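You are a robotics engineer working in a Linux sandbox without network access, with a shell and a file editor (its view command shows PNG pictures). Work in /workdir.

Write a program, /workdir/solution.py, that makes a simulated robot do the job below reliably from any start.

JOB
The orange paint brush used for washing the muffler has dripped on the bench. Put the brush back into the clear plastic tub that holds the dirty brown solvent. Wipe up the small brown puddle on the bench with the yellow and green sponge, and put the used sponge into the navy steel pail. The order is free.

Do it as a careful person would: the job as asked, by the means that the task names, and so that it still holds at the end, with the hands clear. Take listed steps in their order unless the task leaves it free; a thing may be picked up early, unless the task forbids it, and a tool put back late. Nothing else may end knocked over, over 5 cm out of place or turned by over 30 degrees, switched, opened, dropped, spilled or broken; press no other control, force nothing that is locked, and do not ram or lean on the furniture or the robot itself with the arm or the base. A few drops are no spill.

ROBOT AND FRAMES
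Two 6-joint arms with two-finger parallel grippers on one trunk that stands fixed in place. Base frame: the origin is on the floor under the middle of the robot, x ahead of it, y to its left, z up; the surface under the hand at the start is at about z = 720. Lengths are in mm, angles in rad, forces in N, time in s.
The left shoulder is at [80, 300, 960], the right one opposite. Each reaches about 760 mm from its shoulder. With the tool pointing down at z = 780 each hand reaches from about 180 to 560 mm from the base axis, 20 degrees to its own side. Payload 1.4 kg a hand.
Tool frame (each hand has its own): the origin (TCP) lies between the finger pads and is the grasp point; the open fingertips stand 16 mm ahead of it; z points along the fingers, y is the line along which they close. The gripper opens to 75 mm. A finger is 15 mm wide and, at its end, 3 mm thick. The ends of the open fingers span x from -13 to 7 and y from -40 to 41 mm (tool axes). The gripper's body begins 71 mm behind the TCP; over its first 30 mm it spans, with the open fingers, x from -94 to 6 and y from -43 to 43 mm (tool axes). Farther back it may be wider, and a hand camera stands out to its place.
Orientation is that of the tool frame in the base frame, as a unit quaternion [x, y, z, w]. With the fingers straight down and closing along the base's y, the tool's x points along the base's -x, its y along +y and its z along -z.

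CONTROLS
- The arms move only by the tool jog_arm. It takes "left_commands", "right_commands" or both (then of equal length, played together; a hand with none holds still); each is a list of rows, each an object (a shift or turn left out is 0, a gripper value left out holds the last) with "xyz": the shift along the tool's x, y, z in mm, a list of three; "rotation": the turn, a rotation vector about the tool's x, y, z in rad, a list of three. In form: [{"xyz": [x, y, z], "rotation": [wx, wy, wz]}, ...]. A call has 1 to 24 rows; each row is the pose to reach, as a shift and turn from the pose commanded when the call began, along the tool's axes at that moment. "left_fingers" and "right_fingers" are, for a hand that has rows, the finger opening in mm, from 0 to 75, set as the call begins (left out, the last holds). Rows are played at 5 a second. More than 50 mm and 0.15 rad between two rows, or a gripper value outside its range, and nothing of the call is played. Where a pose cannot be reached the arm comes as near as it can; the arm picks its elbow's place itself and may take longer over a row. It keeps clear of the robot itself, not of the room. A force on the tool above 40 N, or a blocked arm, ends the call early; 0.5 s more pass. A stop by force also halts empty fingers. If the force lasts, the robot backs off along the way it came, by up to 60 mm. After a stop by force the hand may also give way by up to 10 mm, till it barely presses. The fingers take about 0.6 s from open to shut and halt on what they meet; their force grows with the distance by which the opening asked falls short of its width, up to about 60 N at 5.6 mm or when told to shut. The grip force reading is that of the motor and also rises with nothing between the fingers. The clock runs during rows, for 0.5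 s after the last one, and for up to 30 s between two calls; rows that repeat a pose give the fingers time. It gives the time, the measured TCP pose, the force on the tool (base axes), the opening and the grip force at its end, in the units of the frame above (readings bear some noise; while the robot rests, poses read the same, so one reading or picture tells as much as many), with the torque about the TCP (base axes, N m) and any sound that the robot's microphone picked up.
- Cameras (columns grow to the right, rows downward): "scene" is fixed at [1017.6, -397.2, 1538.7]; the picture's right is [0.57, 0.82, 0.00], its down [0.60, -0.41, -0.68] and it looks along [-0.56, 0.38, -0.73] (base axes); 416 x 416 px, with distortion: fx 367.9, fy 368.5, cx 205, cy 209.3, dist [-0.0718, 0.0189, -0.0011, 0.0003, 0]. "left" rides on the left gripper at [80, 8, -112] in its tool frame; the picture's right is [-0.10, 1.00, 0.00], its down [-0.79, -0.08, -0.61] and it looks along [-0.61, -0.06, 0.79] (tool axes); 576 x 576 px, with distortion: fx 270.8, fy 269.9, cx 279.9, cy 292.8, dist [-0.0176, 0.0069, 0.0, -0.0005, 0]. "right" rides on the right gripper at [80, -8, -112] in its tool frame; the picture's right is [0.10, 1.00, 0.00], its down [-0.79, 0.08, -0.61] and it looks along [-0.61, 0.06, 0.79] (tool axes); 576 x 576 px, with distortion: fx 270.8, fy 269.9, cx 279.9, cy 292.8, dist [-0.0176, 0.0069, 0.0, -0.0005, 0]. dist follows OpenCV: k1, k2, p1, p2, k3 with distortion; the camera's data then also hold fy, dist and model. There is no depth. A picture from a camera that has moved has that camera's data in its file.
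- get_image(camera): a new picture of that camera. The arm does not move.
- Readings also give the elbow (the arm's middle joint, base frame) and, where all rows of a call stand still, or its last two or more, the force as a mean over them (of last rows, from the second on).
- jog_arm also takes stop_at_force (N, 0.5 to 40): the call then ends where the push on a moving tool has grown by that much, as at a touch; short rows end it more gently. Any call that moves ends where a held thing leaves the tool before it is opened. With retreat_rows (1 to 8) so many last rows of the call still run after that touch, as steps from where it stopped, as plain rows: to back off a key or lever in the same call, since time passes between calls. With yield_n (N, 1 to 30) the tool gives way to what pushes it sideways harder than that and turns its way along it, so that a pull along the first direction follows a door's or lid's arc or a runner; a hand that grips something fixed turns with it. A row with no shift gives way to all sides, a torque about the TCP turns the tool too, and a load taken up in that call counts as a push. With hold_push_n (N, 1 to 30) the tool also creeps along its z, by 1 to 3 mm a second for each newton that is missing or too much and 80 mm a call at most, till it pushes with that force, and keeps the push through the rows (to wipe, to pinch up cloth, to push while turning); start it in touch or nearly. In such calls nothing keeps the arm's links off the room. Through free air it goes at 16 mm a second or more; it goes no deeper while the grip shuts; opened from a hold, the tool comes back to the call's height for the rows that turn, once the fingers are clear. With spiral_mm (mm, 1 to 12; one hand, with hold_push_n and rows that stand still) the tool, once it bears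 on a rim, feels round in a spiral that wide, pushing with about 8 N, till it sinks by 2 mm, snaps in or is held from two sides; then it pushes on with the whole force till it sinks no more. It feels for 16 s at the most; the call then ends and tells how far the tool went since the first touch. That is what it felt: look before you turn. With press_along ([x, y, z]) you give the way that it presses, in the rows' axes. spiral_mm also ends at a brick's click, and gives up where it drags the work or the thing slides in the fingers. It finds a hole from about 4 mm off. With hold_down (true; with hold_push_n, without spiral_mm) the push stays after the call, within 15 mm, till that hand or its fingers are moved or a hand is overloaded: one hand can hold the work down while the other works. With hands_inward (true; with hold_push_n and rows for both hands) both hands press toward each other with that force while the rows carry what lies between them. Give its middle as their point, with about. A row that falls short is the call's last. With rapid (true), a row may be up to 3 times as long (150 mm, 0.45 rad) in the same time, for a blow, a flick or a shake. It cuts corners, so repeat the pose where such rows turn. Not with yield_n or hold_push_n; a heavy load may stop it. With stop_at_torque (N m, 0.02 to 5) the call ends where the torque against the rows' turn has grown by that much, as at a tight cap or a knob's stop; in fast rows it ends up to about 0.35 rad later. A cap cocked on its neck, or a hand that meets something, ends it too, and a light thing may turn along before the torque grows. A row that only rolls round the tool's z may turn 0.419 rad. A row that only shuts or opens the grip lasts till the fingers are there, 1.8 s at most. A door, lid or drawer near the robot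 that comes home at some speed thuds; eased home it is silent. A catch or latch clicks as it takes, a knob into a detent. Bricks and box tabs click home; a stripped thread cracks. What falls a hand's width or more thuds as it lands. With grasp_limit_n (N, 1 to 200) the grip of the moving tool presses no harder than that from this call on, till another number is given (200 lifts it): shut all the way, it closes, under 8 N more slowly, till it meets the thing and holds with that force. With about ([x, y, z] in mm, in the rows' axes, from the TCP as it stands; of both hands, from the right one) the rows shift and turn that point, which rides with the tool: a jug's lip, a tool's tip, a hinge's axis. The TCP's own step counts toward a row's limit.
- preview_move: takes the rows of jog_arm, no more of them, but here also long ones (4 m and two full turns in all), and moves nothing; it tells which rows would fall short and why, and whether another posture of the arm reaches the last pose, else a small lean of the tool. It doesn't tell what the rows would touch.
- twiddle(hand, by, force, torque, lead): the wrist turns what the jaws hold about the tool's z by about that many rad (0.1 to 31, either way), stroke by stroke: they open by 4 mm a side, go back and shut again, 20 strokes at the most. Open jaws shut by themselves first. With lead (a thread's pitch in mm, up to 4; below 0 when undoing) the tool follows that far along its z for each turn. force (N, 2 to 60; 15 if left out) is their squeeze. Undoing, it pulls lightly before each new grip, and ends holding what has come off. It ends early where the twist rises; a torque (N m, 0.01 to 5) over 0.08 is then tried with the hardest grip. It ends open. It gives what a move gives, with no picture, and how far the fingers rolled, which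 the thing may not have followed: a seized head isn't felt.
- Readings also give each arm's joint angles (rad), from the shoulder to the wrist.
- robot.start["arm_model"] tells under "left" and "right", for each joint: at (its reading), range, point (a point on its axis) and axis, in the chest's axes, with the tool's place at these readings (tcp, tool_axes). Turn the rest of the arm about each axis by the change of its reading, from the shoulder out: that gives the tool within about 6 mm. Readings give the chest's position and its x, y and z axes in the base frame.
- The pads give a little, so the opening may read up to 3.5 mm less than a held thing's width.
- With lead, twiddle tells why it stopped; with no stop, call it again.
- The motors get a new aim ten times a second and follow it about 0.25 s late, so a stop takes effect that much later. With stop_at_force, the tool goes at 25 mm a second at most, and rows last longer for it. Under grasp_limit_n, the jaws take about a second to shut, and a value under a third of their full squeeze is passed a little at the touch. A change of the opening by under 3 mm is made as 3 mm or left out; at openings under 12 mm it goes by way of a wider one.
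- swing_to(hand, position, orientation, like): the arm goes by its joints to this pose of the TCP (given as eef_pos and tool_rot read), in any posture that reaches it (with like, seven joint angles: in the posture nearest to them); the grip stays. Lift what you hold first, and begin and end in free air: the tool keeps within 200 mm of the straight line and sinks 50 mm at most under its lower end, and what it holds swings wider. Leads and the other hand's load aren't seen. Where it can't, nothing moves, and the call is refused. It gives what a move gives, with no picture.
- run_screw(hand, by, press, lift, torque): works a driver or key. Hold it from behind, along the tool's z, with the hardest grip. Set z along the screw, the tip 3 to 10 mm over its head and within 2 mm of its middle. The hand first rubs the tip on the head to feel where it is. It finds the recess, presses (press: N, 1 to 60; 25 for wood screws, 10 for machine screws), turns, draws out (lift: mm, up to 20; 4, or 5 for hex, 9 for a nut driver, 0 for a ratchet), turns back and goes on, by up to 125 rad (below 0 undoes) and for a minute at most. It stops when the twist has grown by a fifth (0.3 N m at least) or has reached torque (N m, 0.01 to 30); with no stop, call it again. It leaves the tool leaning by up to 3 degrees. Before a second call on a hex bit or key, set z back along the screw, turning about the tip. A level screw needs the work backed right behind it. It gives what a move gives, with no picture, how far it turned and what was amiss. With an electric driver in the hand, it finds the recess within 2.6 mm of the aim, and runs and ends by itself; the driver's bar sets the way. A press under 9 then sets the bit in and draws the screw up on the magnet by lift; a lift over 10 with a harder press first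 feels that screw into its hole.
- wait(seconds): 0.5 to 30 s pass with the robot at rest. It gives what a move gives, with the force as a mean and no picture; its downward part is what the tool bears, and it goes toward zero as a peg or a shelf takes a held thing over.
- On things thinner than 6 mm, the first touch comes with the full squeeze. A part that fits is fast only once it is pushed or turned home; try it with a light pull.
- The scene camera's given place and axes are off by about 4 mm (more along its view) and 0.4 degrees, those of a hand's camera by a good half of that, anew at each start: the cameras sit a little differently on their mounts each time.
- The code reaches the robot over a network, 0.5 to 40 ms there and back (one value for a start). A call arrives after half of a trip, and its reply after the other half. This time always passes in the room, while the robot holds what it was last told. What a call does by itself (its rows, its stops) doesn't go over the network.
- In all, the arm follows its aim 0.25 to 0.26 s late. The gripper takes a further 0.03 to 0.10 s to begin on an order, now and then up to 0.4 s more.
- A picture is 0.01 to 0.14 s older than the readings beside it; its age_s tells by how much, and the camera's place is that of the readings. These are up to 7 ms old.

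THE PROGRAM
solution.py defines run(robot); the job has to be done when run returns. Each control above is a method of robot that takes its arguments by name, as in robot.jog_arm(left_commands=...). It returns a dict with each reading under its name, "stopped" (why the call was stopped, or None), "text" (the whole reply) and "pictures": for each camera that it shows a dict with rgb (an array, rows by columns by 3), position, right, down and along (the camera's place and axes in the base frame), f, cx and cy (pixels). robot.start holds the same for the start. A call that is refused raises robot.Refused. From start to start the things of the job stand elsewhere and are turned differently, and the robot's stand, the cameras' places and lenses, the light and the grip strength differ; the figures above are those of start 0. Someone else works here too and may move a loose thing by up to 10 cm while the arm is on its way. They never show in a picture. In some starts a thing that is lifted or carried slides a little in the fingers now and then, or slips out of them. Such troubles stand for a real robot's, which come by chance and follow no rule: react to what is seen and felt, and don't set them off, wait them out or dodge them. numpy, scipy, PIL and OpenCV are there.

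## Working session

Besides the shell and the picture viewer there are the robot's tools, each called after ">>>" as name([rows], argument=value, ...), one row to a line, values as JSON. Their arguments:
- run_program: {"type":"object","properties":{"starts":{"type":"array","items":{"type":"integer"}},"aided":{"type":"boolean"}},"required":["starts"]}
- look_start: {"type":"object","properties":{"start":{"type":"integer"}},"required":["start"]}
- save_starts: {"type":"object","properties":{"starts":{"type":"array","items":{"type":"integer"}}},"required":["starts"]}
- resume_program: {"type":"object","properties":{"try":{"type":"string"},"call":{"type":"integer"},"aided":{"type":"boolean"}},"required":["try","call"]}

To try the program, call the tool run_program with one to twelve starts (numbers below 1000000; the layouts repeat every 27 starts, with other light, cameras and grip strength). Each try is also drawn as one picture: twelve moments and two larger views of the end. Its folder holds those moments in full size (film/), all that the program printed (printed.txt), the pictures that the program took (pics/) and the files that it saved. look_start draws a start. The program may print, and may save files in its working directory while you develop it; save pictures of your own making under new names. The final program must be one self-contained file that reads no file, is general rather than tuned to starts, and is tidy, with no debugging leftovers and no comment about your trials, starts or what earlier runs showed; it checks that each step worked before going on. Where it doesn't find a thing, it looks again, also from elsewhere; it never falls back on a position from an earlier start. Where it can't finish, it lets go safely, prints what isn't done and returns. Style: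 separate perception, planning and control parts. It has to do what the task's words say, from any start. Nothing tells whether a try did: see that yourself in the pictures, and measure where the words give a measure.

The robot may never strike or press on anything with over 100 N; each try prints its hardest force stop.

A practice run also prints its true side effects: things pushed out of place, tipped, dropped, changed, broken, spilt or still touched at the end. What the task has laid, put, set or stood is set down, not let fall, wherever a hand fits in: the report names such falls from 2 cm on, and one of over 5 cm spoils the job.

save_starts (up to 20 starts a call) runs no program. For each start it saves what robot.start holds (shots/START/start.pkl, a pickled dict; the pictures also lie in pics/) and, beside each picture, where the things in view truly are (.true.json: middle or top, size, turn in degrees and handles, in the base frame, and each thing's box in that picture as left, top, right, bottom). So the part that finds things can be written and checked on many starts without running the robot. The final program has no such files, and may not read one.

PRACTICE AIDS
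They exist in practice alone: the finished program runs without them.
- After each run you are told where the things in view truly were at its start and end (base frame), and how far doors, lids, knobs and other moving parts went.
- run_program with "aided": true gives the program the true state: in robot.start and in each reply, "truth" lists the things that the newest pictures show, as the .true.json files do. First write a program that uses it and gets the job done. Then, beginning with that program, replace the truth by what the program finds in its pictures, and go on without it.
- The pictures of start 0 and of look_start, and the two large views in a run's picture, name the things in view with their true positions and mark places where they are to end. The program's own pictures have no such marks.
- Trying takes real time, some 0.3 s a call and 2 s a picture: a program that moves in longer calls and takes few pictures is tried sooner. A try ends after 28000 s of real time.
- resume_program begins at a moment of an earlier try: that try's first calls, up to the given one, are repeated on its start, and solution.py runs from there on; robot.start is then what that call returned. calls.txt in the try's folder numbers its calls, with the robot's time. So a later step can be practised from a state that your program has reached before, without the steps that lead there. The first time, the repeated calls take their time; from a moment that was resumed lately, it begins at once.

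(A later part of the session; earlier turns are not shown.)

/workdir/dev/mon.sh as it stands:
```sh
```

View /workdir/v/a.png

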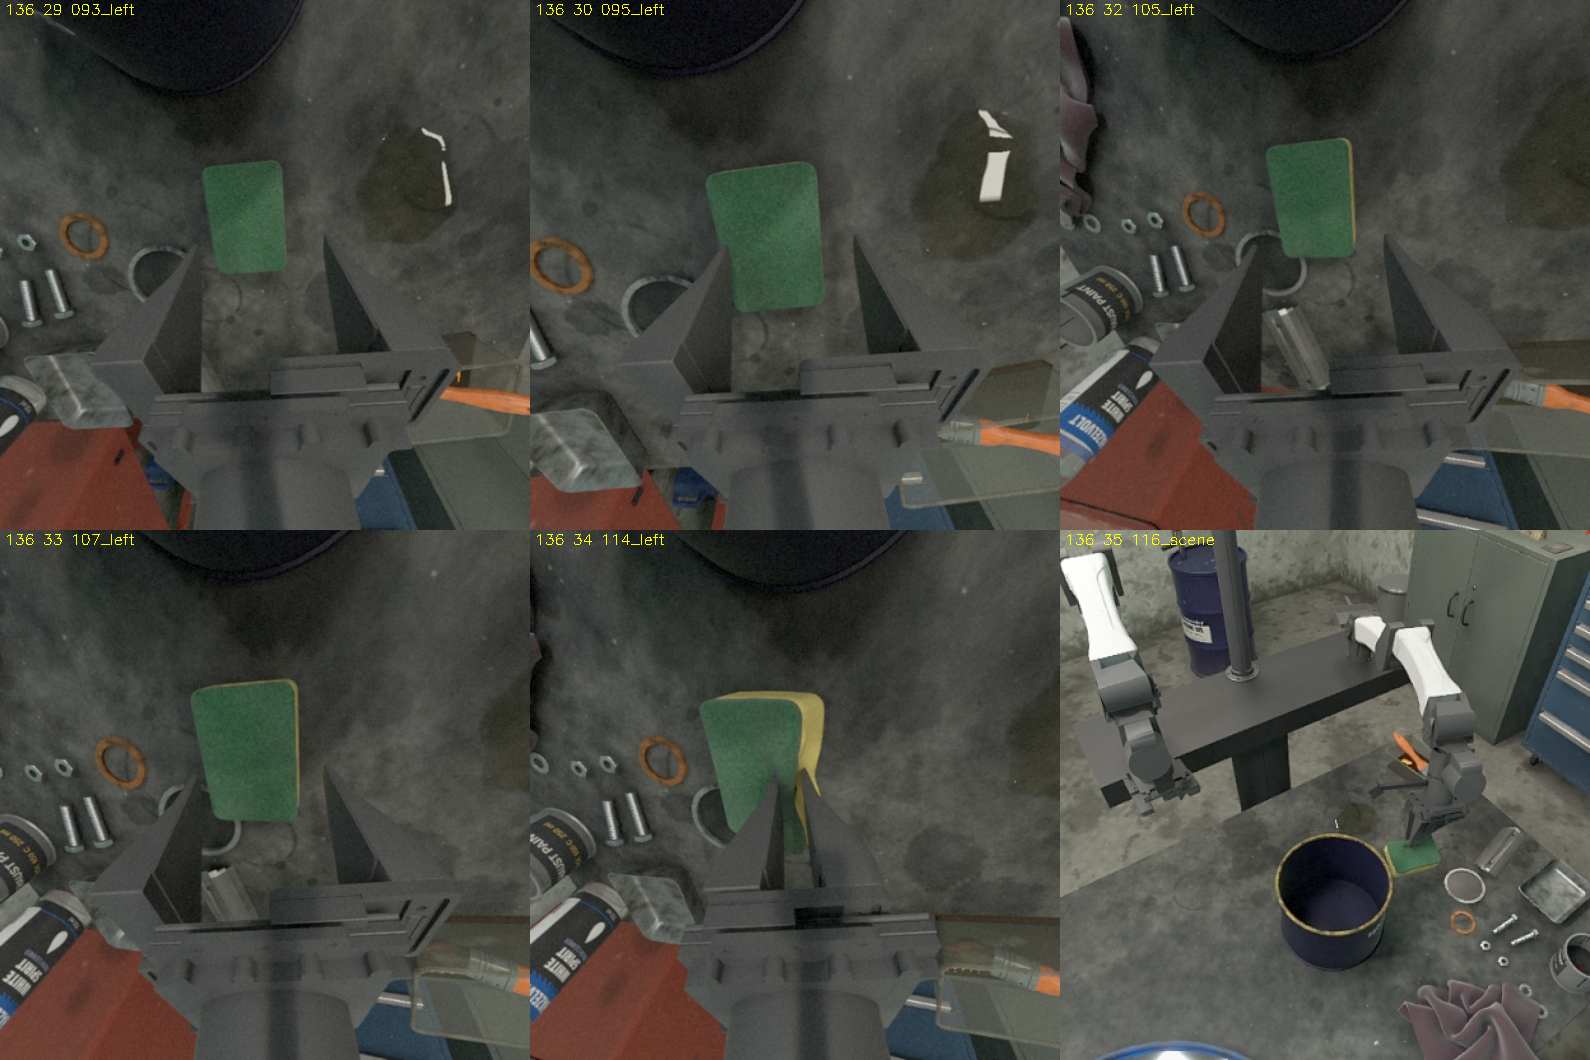

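```bash
cd /workdir && ls && wc -l src/*.py && cat build.sh && pkill -f dev/mon.sh; cat src/a_geometry.py src/b_camera.py
```

```text
build.sh
dev
mont.py
pics
pm.py
pn.py
runs
shots
solution.py
src
start0
tabl.py
v
  172 src/a_geometry.py
  252 src/b_camera.py
  421 src/c_things.py
  203 src/d_shapes.py
  453 src/e_tasks.py
  208 src/f_control.py
  232 src/g_skills.py
  208 src/h_job.py
 2149 total
#!/bin/bash
cd /workdir; cat $(ls src/*.py | grep -E "src/[$1]_") "${@:2}" > solution.py
"""Put the brush into the solvent tub, wipe up the puddle, put the sponge into the pail.

Lengths are in mm and angles in rad. Poses are 4 x 4 matrices in the base frame.
The parts are: geometry, perception, planning, control and the job itself.
"""
import contextlib
import copy
import functools
import heapq
import itertools
import math

import cv2
import numpy as np
from scipy.spatial import ConvexHull
from scipy.spatial.transform import Rotation

# ======================================================================================
# Geometry: poses, the arm's kinematics and the sizes of the things
# ======================================================================================

BENCH = 720.0
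HANDS = ("left", "right")
SIDE = {"left": 1.0, "right": -1.0}
UP, LEVEL = np.array([0.0, 0.0, 1.0]), np.array([1.0, 1.0, 0.0])

UPPER_ARM, FOREARM, WRIST_LINK, ELBOW_KINK = 264.0, 252.2, 73.9, 0.24
WRIST_TO_TCP = np.array([44.0, 0.0, 166.5])
JOINT_LOW = np.array([-1.4, -1.0, 0.30, -1.536, -1.536, -2.059])
JOINT_HIGH = np.array([1.4, 2.059, 2.90, 1.536, 1.536, 2.059])
FINGERTIP = 16.0
FULL_OPENING = 75.0

SPONGE_SIZE = np.array([90.0, 60.0, 32.0])
BRUSH_SIZE = np.array([187.0, 28.0, 12.0])
TUB_SIZE = np.array([169.0, 106.0, 58.0])
SOLVENT_LEVEL = 14.0
PAIL_RADIUS, PAIL_HEIGHT, PAIL_FLOOR = 95.0, 150.0, 4.0
RIM_BEAD, RIM_OVERHANG = 3.2, 8.0


def turn(axis, angle):
    """The rotation matrix about the axis "x", "y" or "z"."""
    c, s = math.cos(angle), math.sin(angle)
    if axis == "x":
        return np.array([[1, 0, 0], [0, c, -s], [0, s, c]])
    if axis == "y":
        return np.array([[c, 0, s], [0, 1, 0], [-s, 0, c]])
    return np.array([[c, -s, 0], [s, c, 0], [0, 0, 1]])


def pose(position=(0, 0, 0), axes=None):
    result = np.eye(4)
    result[:3, 3] = position
    if axes is not None:
        result[:3, :3] = axes
    return result


def flat_pose(x, y, yaw, z=BENCH):
    return pose((x, y, z), turn("z", yaw))


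def yaw_of(frame):
    return math.atan2(frame[1, 0], frame[0, 0])


def inverse(frame):
    return pose(-frame[:3, :3].T @ frame[:3, 3], frame[:3, :3].T)


def apply(frame, points):
    return np.asarray(points, float) @ frame[:3, :3].T + frame[:3, 3]


def shifted(frame, shift):
    return pose(frame[:3, 3] + shift, frame[:3, :3])


def twist(vector):
    """The pose for a shift and a rotation vector."""
    return pose(vector[:3], Rotation.from_rotvec(vector[3:]).as_matrix())


def difference(a, b):
    """The shift and rotation vector that lead from pose a to pose b, in the axes of a."""
    step = inverse(a) @ b
    return np.r_[step[:3, 3], cv2.Rodrigues(step[:3, :3])[0].ravel()]


def between(a, b, share):
    return a @ twist(difference(a, b) * share)


def wrap(angle, period=2 * math.pi):
    return (angle + period / 2) % period - period / 2


def downward(yaw=0.0, lean=0.0, side_lean=0.0):
    """Tool axes with the fingers down, the hand camera facing along yaw, leaning forward."""
    return turn("z", yaw) @ turn("x", side_lean) @ turn("y", math.pi - lean)


def arm_base(hand):
    return np.array([60.0, 300.0 * SIDE[hand], 960.0])


def opposite(hand):
    return HANDS[1 - HANDS.index(hand)]


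def nearer_hand(point):
    return "left" if point[1] > 0 else "right"


def bearing(hand, point):
    base = arm_base(hand)
    return math.atan2(point[1] - base[1], point[0] - base[0])


def arm_chain(hand, joints):
    """The shoulder, elbow, forearm end, wrist centre, wrist motor and the tool's pose."""
    yaw, lift, elbow, pitch, swing, roll = joints
    plane = turn("z", yaw)
    angles = np.array([lift, lift + elbow - ELBOW_KINK, lift + elbow + pitch])
    links = np.c_[np.sin(angles), np.zeros(3), np.cos(angles)] * [[UPPER_ARM], [FOREARM], [WRIST_LINK]]
    places = arm_base(hand) + np.cumsum(np.vstack([[20.0, 0, 0], links]), axis=0) @ plane.T
    wrist = plane @ turn("y", angles[2])
    axes = wrist @ turn("x", -swing) @ turn("z", roll)
    return np.vstack([places, places[3] - 68.0 * wrist[:, 0]]), pose(places[3] + axes @ WRIST_TO_TCP, axes)


def tool_pose(hand, joints):
    return arm_chain(hand, joints)[1]


def solve_joints(hand, tool):
    """The joint angles for a tool pose, and how far the pose lies beyond the straight arm."""
    wrist = tool[:3, 3] - tool[:3, :3] @ WRIST_TO_TCP - arm_base(hand)
    yaw = math.atan2(wrist[1], wrist[0])
    axes = turn("z", -yaw) @ tool[:3, :3]
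    swing = math.asin(min(1.0, max(-1.0, axes[1, 2])))
    slope = math.atan2(axes[0, 2], axes[2, 2]) % (2 * math.pi)
    out = math.hypot(wrist[0], wrist[1]) - 20.0 - WRIST_LINK * math.sin(slope)
    up = wrist[2] - WRIST_LINK * math.cos(slope)
    cosine = (out * out + up * up - UPPER_ARM ** 2 - FOREARM ** 2) / (2 * UPPER_ARM * FOREARM)
    bend = math.acos(min(1.0, max(-1.0, cosine)))
    lift = math.atan2(out, up) - math.atan2(FOREARM * math.sin(bend), UPPER_ARM + FOREARM * math.cos(bend))
    rest = (turn("y", slope) @ turn("x", -swing)).T @ axes
    joints = np.array([yaw, lift, bend + ELBOW_KINK, slope - lift - bend - ELBOW_KINK, swing, yaw_of(rest)])
    return joints, math.hypot(out, up) - UPPER_ARM - FOREARM


def reach(hand, tool, margin=0.07, spare=7.0):
    """The joint angles for a tool pose, or None unless it lies well within the arm's range."""
    joints, beyond = solve_joints(hand, tool)
    if beyond > -spare or np.any(joints < JOINT_LOW + margin) or np.any(joints > JOINT_HIGH - margin):
        return None
    return joints


def box_corners(low, high):
    return np.array(list(itertools.product(*zip(low, high))), float)


def finger_corners(side, opening):
    """The corners of one wedge-shaped finger in the tool's axes: four at its tip, four at its root."""
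    tip = [(x, side * (opening / 2 + y), FINGERTIP) for x in (-13.0, 7.0) for y in (0.0, 3.0)]
    root = [(x, side * (opening / 2 + y), -62.0) for x in (-90.0, 7.0) for y in (0.0, 28.0)]
    return np.array(tip + root)


# ======================================================================================
# Perception: pictures and calibration
# ======================================================================================

WORK_AREA = (220.0, 900.0, -500.0, 440.0)


class Sheet:
    """A level grid of points over the bench on which pictures are laid out."""

    def __init__(self, area=WORK_AREA, cell=1.0):
        self.corner, self.cell = np.array([area[0], area[2]]), cell
        self.x, self.y = np.meshgrid(np.arange(area[0], area[1], cell), np.arange(area[2], area[3], cell))

    @classmethod
    def around(cls, point, half, cell=1.0):
        return cls((point[0] - half, point[0] + half, point[1] - half, point[1] + half), cell)

    def points(self, height):
        return np.stack([self.x, self.y, np.full_like(self.x, height)], axis=-1)

    def to_bench(self, cells):
        return self.corner + np.asarray(cells, float) * self.cell

    def to_cells(self, points):
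        return (np.asarray(points, float)[..., :2] - self.corner) / self.cell


class View:
    """One picture with its lens and its camera's pose, which the calibration refines."""

    def __init__(self, camera, picture):
        self.camera = camera
        self.rgb = np.ascontiguousarray(picture["rgb"], dtype=np.uint8)
        u, _, v = np.linalg.svd(np.array([picture["right"], picture["down"], picture["along"]], float).T)
        self.given = pose(picture["position"], u @ v)
        self.pose = self.given
        self.focal = float(picture["f"])
        self.lens = np.array([[self.focal, 0, picture["cx"]],
                              [0, picture.get("fy", self.focal), picture["cy"]], [0, 0, 1]], float)
        self.distortion = np.array(picture.get("dist", np.zeros(5)), float)
        self.open = np.ones(self.rgb.shape[:2], np.uint8)
        self.joints, self.colours, self.masks, self.found = None, None, {}, {}

    @property
    def position(self):
        return self.pose[:3, 3]

    def project(self, points):
        local = (np.asarray(points, float) - self.position) @ self.pose[:3, :3]
        depth = np.maximum(local[..., 2], 1e-3)
        x, y = np.clip(local[..., 0] / depth, -1.6, 1.6), np.clip(local[..., 1] / depth, -1.6, 1.6)
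        k1, k2, p1, p2, k3 = self.distortion
        r = x * x + y * y
        radial = 1 + r * (k1 + r * (k2 + r * k3))
        column = self.lens[0, 0] * (x * radial + 2 * p1 * x * y + p2 * (r + 2 * x * x)) + self.lens[0, 2]
        row = self.lens[1, 1] * (y * radial + p1 * (r + 2 * y * y) + 2 * p2 * x * y) + self.lens[1, 2]
        return np.where(local[..., 2:] > 1.0, np.stack([column, row], axis=-1), -1000.0)

    def rays(self, pixels):
        """The directions of pixels in the camera's axes."""
        flat = cv2.undistortPoints(np.array(pixels, float).reshape(-1, 1, 2), self.lens, self.distortion)
        return np.c_[flat.reshape(-1, 2), np.ones(len(flat))]

    def land(self, rays, height):
        """Where rays meet the level plane at that height."""
        directions = rays @ self.pose[:3, :3].T
        return self.position + directions * ((height - self.position[2]) / np.minimum(directions[:, 2:], -1e-3))

    def sample(self, image, points):
        """The image's values at a two-dimensional array of points in space; 0 outside."""
        pixels = self.project(points).astype(np.float32)
        return cv2.remap(image, pixels[..., 0], pixels[..., 1], cv2.INTER_LINEAR)

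    def sees(self, points):
        """Whether points fall in the picture and clear of the camera's own hand."""
        points = np.asarray(points, float)
        grid = points if points.ndim == 3 else points.reshape(1, -1, 3)
        return (self.sample(self.open * 255, grid) == 255).reshape(points.shape[:-1])

    def footprint(self, points):
        """The length that one pixel covers on a level surface at these points."""
        offset = np.asarray(points, float) - self.position
        return np.sum(offset ** 2, axis=-1) / (self.focal * np.maximum(-offset[..., 2], 1.0))

    def hide(self, points, grow=3):
        """Marks the outline of a convex body as hidden."""
        local = (points - self.position) @ self.pose[:3, :3]
        pixels = self.project(points[local[:, 2] > 5.0])
        if len(pixels) >= 3:
            hull = cv2.convexHull(pixels.astype(np.int32))
            cv2.fillConvexPoly(self.open, hull, 0)
            cv2.polylines(self.open, [hull], True, 0, 2 * grow)

    def hide_balls(self, balls):
        """Marks balls (x, y, z, radius) as hidden."""
        depths = (balls[:, :3] - self.position) @ self.pose[:3, 2]
        for pixel, depth, radius in zip(self.project(balls[:, :3]), depths, balls[:, 3]):
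            if depth > 40.0:
                cv2.circle(self.open, (int(pixel[0]), int(pixel[1])), int(self.focal * (radius + 8.0) / depth), 0, -1)


def blur(image, sigma):
    return cv2.GaussianBlur(np.asarray(image, np.float32), (0, 0), sigma)


def masked_blur(image, mask, sigma):
    return blur(image * mask, sigma) / (blur(mask, sigma) + 1e-6)


class Calibration:
    """Fits the arms' joint offsets and the cameras' mounts so that all pictures agree on the bench's marks."""

    HAND_SPREAD = np.r_[np.radians([1.5, 0.8, 1.2, 1.5, 1.5, 1.5]), 2.5, 2.5, 3.0, np.radians([0.3] * 3)]
    SCENE_SPREAD = np.r_[4.0, 4.0, 8.0, np.radians([0.4] * 3)]
    HAND_PLAY = np.r_[1.2, 1.2, 1.2, np.radians([0.25] * 3)]
    SCENE_PLAY = np.r_[0.05, 0.05, 0.05, np.radians([0.005] * 3)]
    SLOTS = {"left": slice(0, 12), "right": slice(12, 24), "scene": slice(24, 30)}
    PARTNERS = 7

    def __init__(self, mounts):
        self.mounts = mounts
        self.spread = np.r_[self.HAND_SPREAD, self.HAND_SPREAD, self.SCENE_SPREAD]
        self.errors = np.zeros(len(self.spread))
        self.views, self.marks, self.pairs = [], [], []
        self.sheet = Sheet(cell=1.25)
        self.sift = cv2.SIFT_create(1200, contrastThreshold=0.02)

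    def joint_offsets(self, hand):
        return self.errors[self.SLOTS[hand]][:6]

    def true_pose(self, hand, read):
        return tool_pose(hand, solve_joints(hand, read)[0] + self.joint_offsets(hand))

    def read_pose(self, hand, true):
        return tool_pose(hand, solve_joints(hand, true)[0] - self.joint_offsets(hand))

    def camera_mount(self, hand):
        return self.mounts[hand] @ twist(self.errors[self.SLOTS[hand]][6:])

    def predict(self, view, errors=None):
        own = (self.errors if errors is None else errors)[self.SLOTS[view.camera]]
        if view.camera == "scene":
            return view.given @ twist(own)
        return tool_pose(view.camera, view.joints + own[:6]) @ self.mounts[view.camera] @ twist(own[6:])

    def links(self, camera):
        """How many pairs of pictures tie that camera to the others."""
        return sum(camera in (self.views[a].camera, self.views[b].camera) for a, b, _, _ in self.pairs)

    def add(self, view):
        marks = self._find_marks(view)
        if marks is None:
            return
        found = [(other, self._match(view, marks, other)) for other in range(len(self.views))
                 if "scene" != view.camera or "scene" != self.views[other].camera]
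        found = sorted((item for item in found if item[1] is not None),
                       key=lambda item: (self.views[item[0]].camera != "scene", -len(item[1][0])))
        for other, (mine, theirs) in found[:self.PARTNERS]:
            self.pairs.append((len(self.views), other, marks[0][mine], self.marks[other][0][theirs]))
        self.views.append(view)
        self.marks.append(marks)

    def _find_marks(self, view):
        points = self.sheet.points(BENCH)
        usable = view.sees(points) & (view.footprint(points) < 5.0)
        usable = cv2.erode(usable.astype(np.uint8), np.ones((7, 7), np.uint8))
        grey = cv2.cvtColor(view.rgb, cv2.COLOR_RGB2GRAY).astype(np.float32)
        shade = blur(np.log(view.sample(blur(grey, 0.6), points) + 8.0), 0.8)
        detail = np.clip(128 + 500 * (shade - masked_blur(shade, usable, 12)) * usable, 0, 255).astype(np.uint8)
        spots = {}
        for spot in self.sift.detect(detail, usable):
            spot.angle = 0.0
            spots[spot.pt] = spot
        if len(spots) < 12:
            return None
        spots, looks = self.sift.compute(detail, list(spots.values()))
        places = self.sheet.to_bench([spot.pt for spot in spots])
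        return view.rays(view.project(np.c_[places, np.full(len(places), BENCH)])), looks

    def _match(self, view, marks, other):
        here = view.land(marks[0], BENCH)[:, :2]
        there = self.views[other].land(self.marks[other][0], BENCH)[:, :2]
        a, b = marks[1], self.marks[other][1]
        unlike = np.sum(a * a, axis=1)[:, None] + np.sum(b * b, axis=1) - 2 * a @ b.T
        apart = np.sum(here ** 2, axis=1)[:, None] + np.sum(there ** 2, axis=1) - 2 * here @ there.T
        unlike[apart > 70.0 ** 2] = 1e8
        best, second = np.partition(unlike, 1, axis=1)[:, :2].T
        mine = np.flatnonzero((best < 0.64 * second) & (best < 330.0 ** 2))
        if len(mine) < 12:
            return None
        theirs = np.argmin(unlike[mine], axis=1)
        _, agree = cv2.findHomography(here[mine], there[theirs], cv2.RANSAC, 2.0)
        if agree is None or agree.sum() < 12:
            return None
        keep = np.flatnonzero(agree)
        keep = keep[::len(keep) // 60 + 1]
        return mine[keep], theirs[keep]

    @staticmethod
    def _landing(view, rays):
        """Where rays meet the bench, how that changes with the camera's pose, and its blur."""
        points = view.land(rays, BENCH)
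        arms = points - view.position
        axes = view.pose[:3, :3].T
        motion = np.concatenate([np.broadcast_to(axes, (len(arms), 3, 3)), np.cross(axes, arms[:, None])], axis=1)
        slide = motion[..., :2] - motion[..., 2:] * (arms[:, :2] / arms[:, 2:])[:, None]
        return points[:, :2], slide.transpose(0, 2, 1), view.footprint(points)

    def solve(self, rounds=7):
        shared = len(self.errors)
        size = shared + 6 * len(self.views)
        block = [np.arange(6) + shared + 6 * index for index in range(len(self.views))]
        for left_over in reversed(range(rounds)):
            normal, gradient = np.zeros((size, size)), np.zeros(size)

            def account(columns, slopes, misfit):
                normal[np.ix_(columns, columns)] += slopes.T @ slopes
                gradient[columns] += slopes.T @ misfit

            account(np.arange(shared), np.diag(1 / self.spread), self.errors / self.spread)
            for view, columns in zip(self.views, block):
                play = self.SCENE_PLAY if view.camera == "scene" else self.HAND_PLAY
                own = np.arange(shared)[self.SLOTS[view.camera]]
                expected = self.predict(view)
                slopes = np.array([difference(expected, self.predict(view, self.errors + nudge)) / nudge.sum()
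                                   for nudge in np.diag(self.spread * 0.05)[own]]).T
                account(np.r_[own, columns], np.c_[-slopes, np.eye(6)] / play[:, None],
                        difference(expected, view.pose) / play)
            tolerance = max(1.0, 2.5 ** (left_over - 2))
            for a, b, rays_a, rays_b in self.pairs:
                place_a, slope_a, blur_a = self._landing(self.views[a], rays_a)
                place_b, slope_b, blur_b = self._landing(self.views[b], rays_b)
                noise = 0.5 + 0.4 * np.hypot(blur_a, blur_b)
                gap = np.linalg.norm(place_a - place_b, axis=1) / (noise * tolerance)
                weight = 1 / (noise * np.sqrt(1 + gap ** 2))
                slopes = np.concatenate([slope_a, -slope_b], axis=2) * weight[:, None, None]
                account(np.r_[block[a], block[b]], slopes.reshape(-1, 12),
                        ((place_a - place_b) * weight[:, None]).ravel())
            step = -np.linalg.solve(normal, gradient)
            self.errors = self.errors + step[:shared]
            for view, columns in zip(self.views, block):
                view.pose = view.pose @ twist(step[columns])


def hide_own_hand(view, tool, width):
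    for side in (1, -1):
        view.hide(apply(tool, finger_corners(side, width)), grow=6)
    view.hide(apply(tool, box_corners((-94, -46, -101), (6, 46, -65))), grow=7)
    view.hide(apply(tool, box_corners((-75, -35, -200), (-10, 35, -90))), grow=9)
```

```bash
cd /workdir && cat src/c_things.py
```

```text
# ======================================================================================
# Perception: finding the things by their colours and outlines
# ======================================================================================

class Colours:
    """How much redder, bluer and lighter than the bench each pixel is, on a log scale."""

    def __init__(self, view):
        levels = np.log(blur(view.rgb, 0.7) + 6.0)
        middle = Sheet((370.0, 800.0, -350.0, 270.0), 8.0).points(BENCH)
        seen = view.sees(middle)
        bench = view.sample(levels, middle)[seen] if seen.sum() > 200 else levels[view.open > 0]
        plain = np.median(bench - bench[:, 1:2], axis=0)
        near_plain = np.abs(bench - bench[:, 1:2] - plain).sum(axis=1) < 0.15
        levels = levels - np.median(bench[near_plain] if near_plain.any() else bench, axis=0)
        self.red, self.blue = levels[..., 0] - levels[..., 1], levels[..., 2] - levels[..., 1]
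        self.light = levels.mean(axis=2)


def filled(mask, gap):
    """The mask with narrow gaps and all holes closed."""
    mask = cv2.morphologyEx(mask.astype(np.uint8), cv2.MORPH_CLOSE, np.ones((gap, gap), np.uint8))
    outlines = cv2.findContours(mask, cv2.RETR_EXTERNAL, cv2.CHAIN_APPROX_SIMPLE)[0]
    return cv2.drawContours(np.zeros_like(mask), [line for line in outlines if cv2.contourArea(line) > 12], -1, 1, -1)


def hull_outline(corners, eye, count=72):
    """Points along the outline that a convex body shows to an eye."""
    along = corners.mean(axis=0) - eye
    across = np.linalg.svd(along[None])[2][1:]
    flat = (corners - eye) @ across.T / np.maximum((corners - eye) @ along, 1.0)[:, None]
    order = cv2.convexHull((flat * 1e5).astype(np.float32), returnPoints=False).ravel()
    order = np.r_[order, order[0]]
    run = np.r_[0, np.cumsum(np.linalg.norm(np.diff(flat[order], axis=0), axis=1))]
    spots = np.linspace(0, run[-1], count, endpoint=False)
    return np.array([np.interp(spots, run, corners[order, axis]) for axis in range(3)]).T


def rounded_box(length, width, low, high, corner):
    x, y = length / 2, width / 2
    ring = [(sx * a, sy * b) for sx in (1, -1) for sy in (1, -1) for a, b in ((x, y - corner), (x - corner, y))]
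    return np.array([(a, b, z) for a, b in ring for z in (low, high)])


class Model:
    """A thing's look. Its frame's origin rests at the height rest; turns are the ways that its patch may lie."""

    name, size, corners, rest, turns = "", None, None, BENCH, (0.0, math.pi / 2)
    least_seen = 0.68

    def outline(self, eye):
        return hull_outline(self.corners, eye)

    @staticmethod
    def edged(mask, colours):
        """The mask on whose edge the outline is to lie."""
        return mask

    def support(self, view, frame, outline):
        """How well the model's colour fills its outline."""
        inner = np.vstack([outline * share + outline.mean(axis=0) * (1 - share) for share in (0.4, 0.8)])
        seen = view.sees(inner)
        filling = view.sample(painted(view, self)[0], inner[None])[0] > 0
        return min(1.0, 0.25 + (np.sum(filling & seen) + 0.5) / (np.sum(seen) + 1.0))


class Sponge(Model):
    name = "sponge"

    def __init__(self, order=(0, 1, 2)):
        self.size = SPONGE_SIZE[list(order)]
        self.rest = BENCH + self.size[2] / 2
        self.corners = rounded_box(*self.size[:2], -self.size[2] / 2, self.size[2] / 2, 2.0)

    @staticmethod
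    def paint(colours):
        green = (colours.red < -0.13) & (colours.blue < -0.08)
        yellow = (colours.red < 0.3) & (colours.blue < -0.3) & (colours.light > -0.2)
        return filled(green | yellow, 3)


class Tub(Model):
    """The clear tub shows by as much of the solvent as is seen through its opening."""

    name, size, least_seen = "tub", TUB_SIZE, 0.55
    SURFACE, MOUTH = np.array([74.0, 43.0]), np.array([81.0, 49.5])
    corners = rounded_box(*2 * SURFACE, SOLVENT_LEVEL - 1.0, SOLVENT_LEVEL, 2.0)

    @staticmethod
    def paint(colours):
        brown = blur(1.5 * colours.red - 2.0 * colours.blue - 0.6 * colours.light, 0.8) > 0.6
        return filled(brown & (colours.blue < -0.08) & (colours.red < 0.42) & (colours.red > -0.05)
                      & (colours.light < -0.1), 5)

    def outline(self, eye):
        parts = []
        levels = (self.SURFACE, SOLVENT_LEVEL), (self.MOUTH, TUB_SIZE[2] - 2.0)
        for (halves, height), (other, other_height) in (levels, levels[::-1]):
            ring = hull_outline(rounded_box(*2 * halves, height, height, 2.0), np.array([0.0, 0.0, 1000.0]))
            crossing = ring + (eye - ring) * (other_height - height) / max(eye[2] - height, 1.0)
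            parts.append(ring[np.all(np.abs(crossing[:, :2]) < other, axis=1)])
        return np.vstack(parts)


class Pail(Model):
    """The navy pail is placed by its yellow rim."""

    name, size, turns = "pail", np.array([2 * PAIL_RADIUS, 2 * PAIL_RADIUS, PAIL_HEIGHT]), (0.0,)
    least_seen = 0.33
    RING = np.array([(math.cos(angle), math.sin(angle), 0.0) for angle in np.arange(60) * math.pi / 30])
    corners = np.vstack([RING * PAIL_RADIUS, RING * PAIL_RADIUS + UP * PAIL_HEIGHT])

    @staticmethod
    def paint(colours):
        red, blue = blur(colours.red, 1.0), blur(colours.blue, 1.0)
        navy = (blue > 0.15) & (np.abs(red) < 0.2) & (colours.light < -0.3) | (colours.light < -1.25) & (blue > 0.03)
        return filled(cv2.morphologyEx(navy.astype(np.uint8), cv2.MORPH_OPEN, np.ones((3, 3), np.uint8)), 11)

    @staticmethod
    def edged(mask, colours):
        rim = (colours.blue < -0.1) & (colours.red > -0.02) & (colours.red < 0.35) & (colours.light > -0.5)
        return rim.astype(np.uint8) & cv2.dilate(mask, np.ones((25, 25), np.uint8))

    def outline(self, eye):
        middle = self.RING * (PAIL_RADIUS + 0.6) + UP * (PAIL_HEIGHT - 1.3)
        across = np.cross(np.cross(UP, self.RING), middle - eye)
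        across *= RIM_BEAD / np.linalg.norm(across, axis=1)[:, None]
        return np.vstack([middle + across, middle - across])


class Brush(Model):
    """The brush shows by its orange handle. Its x axis points to the bristles."""

    name, size, rest, turns = "brush", BRUSH_SIZE, BENCH + BRUSH_SIZE[2] / 2, (0.0, math.pi)
    STATIONS = np.linspace(-92.0, 18.0, 28)
    HALF_WIDTHS = np.interp(STATIONS, (-94, -86, -72, -58, -40, -20, -5, 2, 10, 18),
                            (2.5, 7.5, 11.0, 11.5, 10.0, 7.3, 7.0, 9.0, 13.5, 14.5))
    corners = box_corners((-94, -11, -4), (20, 11, 4))

    @staticmethod
    def paint(colours):
        return filled((colours.red > 0.3) & (colours.blue < -0.12) & (colours.light > 0.0), 3)

    def outline(self, eye):
        normal = np.array([-eye[2], eye[1]])
        halves = np.c_[self.HALF_WIDTHS, np.minimum(self.HALF_WIDTHS, 5.5)]
        edge = halves ** 2 * normal / np.linalg.norm(halves * normal, axis=1)[:, None]
        ends = [(x, share * width, 0.0) for x, width in ((-94.0, 1.5), (20.5, 8.0)) for share in np.linspace(-1, 1, 6)]
        return np.vstack([np.c_[self.STATIONS, edge], np.c_[self.STATIONS, -edge], ends])

    def support(self, view, frame, outline):
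        """The pale ferrule and bristles must lie at the handle's broad end."""
        head = apply(frame, [(x, y, 3.0) for x in range(28, 70, 6) for y in (-6, 0, 6)])
        seen = view.sees(head)
        pale = view.sample(colours_of(view).light, head[None])[0] > 0.15
        return super().support(view, frame, outline) * (0.6 + 0.4 * (np.sum(pale & seen) + 0.7) / (np.sum(seen) + 1.0))


MODELS = {"pail": [Pail()], "tub": [Tub()], "brush": [Brush()],
          "sponge": [Sponge(), Sponge((0, 2, 1)), Sponge((1, 2, 0))]}
STAINED = 0.07
ON_BENCH = np.array([60.0, 60.0, 0.01, 1e-4, 1e-4, 1.0])
ANYHOW = np.array([60.0, 60.0, 30.0, 0.05, 0.3, 1.0])
IN_HAND = np.array([12.0, 3.0, 3.0, 0.03, 0.25, 0.06])


class Sighting:
    """Where a thing was seen: agree is the share of its visible outline that fits, seen the share in view."""

    def __init__(self, model, frame, agree=1.0, seen=1.0, error=3.0):
        self.model, self.frame, self.agree, self.seen, self.error = model, frame, agree, seen, error

    @property
    def place(self):
        return self.frame[:3, 3]

    @property
    def size(self):
        return self.model.size

    @property
    def merit(self):
        return self.agree * self.seen ** 0.3

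    @property
    def sound(self):
        return self.agree > 0.76 and self.seen > self.model.least_seen and self.error < 9.0

    @property
    def firm(self):
        """Whether the sighting is good enough to overrule an earlier one."""
        return self.error < 5.0 or self.agree > 0.95

    @property
    def on_bench(self):
        return abs(self.place[2] - self.model.rest) < 8.0

    @property
    def corners(self):
        """The corners of the whole thing."""
        if self.model.name == "pail":
            return apply(self.frame, Pail.corners)
        lift = UP * self.size[2] / 2 if self.model.name == "tub" else 0.0
        return apply(self.frame, box_corners(-self.size / 2, self.size / 2) + lift)

    def turn_to(self, other):
        """The least rotation vector that brings the thing's length in line with the other sighting."""
        here, there = self.frame[:3, 0], other.frame[:3, 0]
        if self.model.name == "pail":
            return np.zeros(3)
        if self.model.name != "brush" and here @ there < 0:
            there = -there
        axis = np.cross(here, there)
        return axis * math.atan2(np.linalg.norm(axis), here @ there) / (np.linalg.norm(axis) + 1e-12)

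    def apart(self, other):
        """The greatest distance by which the two sightings differ."""
        return float(np.linalg.norm(self.place - other.place) + np.linalg.norm(self.turn_to(other)) * self.size[0] / 2)

    def motion_to(self, other):
        """The motion that takes the thing from this sighting to the other."""
        return twist(np.r_[other.place, self.turn_to(other)]) @ pose(-self.place)


def colours_of(view):
    if view.colours is None:
        view.colours = Colours(view)
    return view.colours


def painted(view, model):
    """The model's colour mask in a view, and each pixel's signed distance from the mask's edge."""
    if model.name not in view.masks:
        mask = model.paint(colours_of(view))
        edged = model.edged(mask, view.colours)
        outside, inside = (cv2.distanceTransform(part, cv2.DIST_L2, 5) for part in (1 - edged, edged))
        view.masks[model.name] = mask, blur(np.minimum(np.where(edged, 1.0 - inside, outside), 200.0), 0.6)
    return view.masks[model.name]


def behind_pail(eye, points, pail):
    """Whether the pail's wall stands between the eye and the points."""
    if pail is None:
        return np.zeros(len(points), bool)
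    rise = np.clip((BENCH + PAIL_HEIGHT - points[:, 2:]) / np.maximum(eye[2] - points[:, 2:], 1.0), 0, 1)
    start, way = points[:, :2] - pail.place[:2], (eye - points)[:, :2] * rise
    share = np.clip(-np.sum(start * way, axis=1) / (np.sum(way * way, axis=1) + 1e-6), 0, 1)
    nearest = np.linalg.norm(start + way * share[:, None], axis=1)
    within = np.maximum(np.linalg.norm(start, axis=1), np.linalg.norm(start + way, axis=1)) < PAIL_RADIUS - 8.0
    return (nearest < PAIL_RADIUS + 5.0) & ~within


def fit_outline(model, views, start, spread, pail=None):
    """Moves the model from start, as far as spread allows, till its outline lies on its colour's edge."""
    frame = start
    nudges = np.diag([1.0, 1.0, 1.0, 0.01, 0.01, 0.01])
    for tolerance in (25.0, 20.0, 15.0, 10.0, 7.0, 5.0, 3.5, 2.5, 2.0, 2.0):
        normal, gradient = np.diag(spread ** -2.0), difference(start, frame) * spread ** -2.0
        frames = [frame] + [frame @ twist(nudge) for nudge in nudges]
        fits, shares = [], []
        for view in views:
            local = model.outline(apply(inverse(frame), view.position))
            if len(local) < 20:
                continue
            points = np.array([apply(each, local) for each in frames])
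            seen = view.sees(points[0]) & ~behind_pail(view.position, points[0], pail)
            if seen.sum() < 8:
                continue
            pixel = np.linalg.norm(points[0, seen] - view.position, axis=1) / view.focal
            gaps = view.sample(painted(view, model)[1], points[:, seen]) * pixel
            slopes = (gaps[1:] - gaps[0]).T / nudges.diagonal()
            weight = 1 / ((1.5 + 2.5 * pixel) ** 2 * (1 + (gaps[0] / (tolerance + 0.5 * pixel)) ** 2) ** 2)
            normal = normal + slopes.T @ (slopes * weight[:, None])
            gradient = gradient + slopes.T @ (gaps[0] * weight)
            allowed = 1.5 + 1.2 * pixel + 0.012 * model.size[1]
            fits.append(np.mean(1 / (1 + (gaps[0] / allowed) ** 4)) * model.support(view, frame, points[0]))
            shares.append(seen.mean())
        if not fits:
            return None
        step = -np.linalg.solve(normal, gradient)
        frame = frame @ twist(step / max(1.0, np.linalg.norm(step[:3]) / 25.0, np.linalg.norm(step[3:]) / 0.35))
        if tolerance == 5.0 and max(fits) < 0.25:
            return None
    error = math.sqrt(np.trace(np.linalg.inv(normal)[:3, :3])) + 0.8 * min(
        float(view.footprint(frame[:3, 3])) for view in views)
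    return Sighting(model, frame, float(np.average(fits, weights=shares)), max(shares), error)


def guesses(model, view, lift=0.0):
    """First poses for the model: one for each patch of its colour and each way that it may be turned."""
    count, labels, facts, _ = cv2.connectedComponentsWithStats(painted(view, model)[0] * view.open)
    middle = model.corners.mean(axis=0)
    patches = []
    for label in np.argsort(-facts[1:, cv2.CC_STAT_AREA])[:10] + 1:
        pixels = np.argwhere(labels == label)[:, ::-1]
        points = view.land(view.rays(pixels[::len(pixels) // 300 + 1]), model.rest + middle[2] + lift)[:, :2]
        centre = np.median(points, axis=0)
        if not (WORK_AREA[0] - 50 < centre[0] < WORK_AREA[1] and WORK_AREA[2] - 50 < centre[1] < WORK_AREA[3]):
            continue
        centre = points[np.linalg.norm(points - centre, axis=1) < 250.0].mean(axis=0)
        expected = view.project(model.corners - middle + np.r_[centre, model.rest + middle[2] + lift])
        share = len(pixels) / (cv2.contourArea(cv2.convexHull(expected.astype(np.float32))) + 1.0)
        if 0.2 < share < 3.0:
            _, sides, angle = cv2.minAreaRect(points.astype(np.float32))
            patches.append((centre, math.radians(angle) + (math.pi / 2 if sides[0] < sides[1] else 0.0)))
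    return [flat_pose(*centre, yaw + extra, model.rest + lift) @ pose((-middle[0], 0, 0))
            for centre, yaw in patches[:3] for extra in model.turns]


def best_sighting(sightings):
    return max((each for each in sightings if each is not None and each.sound), key=lambda each: each.merit, default=None)


def find_on_bench(name, view, last=None, pail=None):
    """The thing as it rests on the bench in this view, or None."""
    found = None
    for model in MODELS[name]:
        starts = guesses(model, view)
        if last is not None:
            starts.append(flat_pose(*last.place[:2], yaw_of(last.frame), model.rest))
        best = best_sighting(fit_outline(model, [view], start, ON_BENCH, pail) for start in starts)
        if best is not None and (found is None or best.agree > found.agree + 0.1):
            found = best
        if found is not None and found.agree > 0.85:
            break
    return found


def find_near(view, expected, spread, pail=None):
    """The thing close to where it is expected, even if much of it is hidden, or None."""
    found = fit_outline(expected.model, [view], expected.frame, spread, pail)
    if found is not None and found.agree > 0.7 and found.seen > 0.15 and found.error < 9.0:
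        return found if np.linalg.norm(found.place - expected.place) < 20.0 else None
    return None


def find_anyhow(name, views, starts=()):
    """The thing in any place and slant, from several views at once, or None."""
    model = MODELS[name][0]
    starts = list(starts) + [start for view in views[:2] for lift in (0.0, 45.0) for start in guesses(model, view, lift)]
    return best_sighting(fit_outline(model, views, start, ANYHOW) for start in starts)


def brush_in_tub(brush, tub):
    """Whether the brush's middle lies within the tub and one of its ends reaches far down into it."""
    handle, middle, bristles = apply(inverse(tub.frame) @ brush.frame, [(-75.0, 0, 0), (0, 0, 0), (75.0, 0, 0)])
    low = min(handle, bristles, key=lambda end: end[2])
    return bool(np.all(np.abs([middle[:2], low[:2]]) < TUB_SIZE[:2] / 2) and low[2] < 40.0)


def sponge_in_pail(view, pail):
    """Whether the sponge's colours show on the pail's floor."""
    sheet = Sheet.around(pail.place, PAIL_RADIUS, 3.0)
    points = sheet.points(BENCH + SPONGE_SIZE[2])
    within = np.linalg.norm(points[..., :2] - pail.place[:2], axis=-1) < PAIL_RADIUS - 10.0
    mouth = points + (view.position - points) * (BENCH + PAIL_HEIGHT - points[..., 2:]) / (view.position[2] - points[..., 2:])
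    within &= (np.linalg.norm(mouth[..., :2] - pail.place[:2], axis=-1) < PAIL_RADIUS - 10.0) & view.sees(points)
    return np.sum(within & (view.sample(painted(view, MODELS["sponge"][0])[0], points) > 0)) * sheet.cell ** 2 > 800.0


def brown_stain(views, sheet, things):
    """How much browner than the bench each cell of the sheet is in most views, and in how many it shows."""
    points, layers = sheet.points(BENCH), []
    for view in views:
        covered = cv2.dilate(painted(view, MODELS["sponge"][0])[0] * 255, np.ones((7, 7), np.uint8))
        for thing in things:
            cv2.fillConvexPoly(covered, cv2.convexHull(view.project(thing.corners).astype(np.int32)), 255)
        colours = colours_of(view)
        usable = (view.sees(points) & (view.footprint(points) < 4.5) & (view.sample(colours.light, points) < 0.45)
                  & (view.sample(cv2.dilate(covered, np.ones((7, 7), np.uint8)), points) == 0))
        brown = -view.sample(colours.blue, points) * (np.abs(view.sample(colours.red, points) - 0.03) < 0.14)
        layers.append(np.where(usable, masked_blur(brown, usable, 2.0 / sheet.cell), np.nan))
    layers = np.sort(layers, axis=0)
    counts = np.sum(~np.isnan(layers), axis=0)
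    middle = [np.take_along_axis(layers, np.maximum(index, 0)[None], axis=0)[0] for index in ((counts - 1) // 2, counts // 2)]
    return np.nan_to_num(np.mean(middle, axis=0)), counts


def find_puddle(views, things, bench):
    """Points all over the largest brown patch on the bench, or None."""
    sheet = Sheet(cell=2.0)
    brown, counts = brown_stain(views, sheet, things)
    on_bench = bench.margin(sheet.points(BENCH).reshape(-1, 3)).reshape(brown.shape) > -5.0
    mask = cv2.morphologyEx(((brown > STAINED) & (counts >= 2) & on_bench).astype(np.uint8),
                            cv2.MORPH_OPEN, np.ones((4, 4), np.uint8))
    count, labels = cv2.connectedComponents(filled(mask, 5))
    patches = [sheet.to_bench(np.argwhere(labels == label)[:, ::-1]) for label in range(1, count)]
    patches = [patch for patch in patches if len(patch) * sheet.cell ** 2 > 1200.0 and np.ptp(patch, axis=0).max() < 220.0]
    return max(patches, key=len, default=None)


def puddle_remains(views, things, puddle):
    """Points all over what is left of the puddle, or None if too little of its place is in view."""
    sheet = Sheet.around(puddle.mean(axis=0), 120.0, 2.0)
    brown, counts = brown_stain(views, sheet, things)
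    place = np.zeros(brown.shape, np.uint8)
    place[tuple(np.clip(np.round(sheet.to_cells(puddle)).astype(int), 0, len(brown) - 1).T[::-1])] = 1
    if np.mean(counts[place > 0] > 0) < 0.8:
        return None
    stained = (brown > STAINED) & (counts > 0) & (cv2.dilate(place, np.ones((21, 21), np.uint8)) > 0)
    stained = cv2.morphologyEx(stained.astype(np.uint8), cv2.MORPH_OPEN, np.ones((4, 4), np.uint8))
    return sheet.to_bench(np.argwhere(stained)[:, ::-1])


class BenchOutline:
    """The part of the bench top that the pictures prove: the hull of the marks that lie in its plane."""

    def __init__(self, calibration):
        marks = [np.array([[420.0, 0.0], [440.0, 20.0], [440.0, -20.0]])]
        for a, b, rays_a, rays_b in calibration.pairs:
            first, second = calibration.views[a], calibration.views[b]
            here, there = first.land(rays_a, BENCH)[:, :2], second.land(rays_b, BENCH)[:, :2]
            if np.linalg.norm(first.position - second.position) > 60.0:
                marks.append(here[np.linalg.norm(here - there, axis=1) < 2.5])
        self.sides = ConvexHull(np.vstack(marks)).equations

    def margin(self, points):
        """How far points lie inside the outline."""
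        return -np.max(points[:, :2] @ self.sides[:, :2].T + self.sides[:, 2], axis=1)
```

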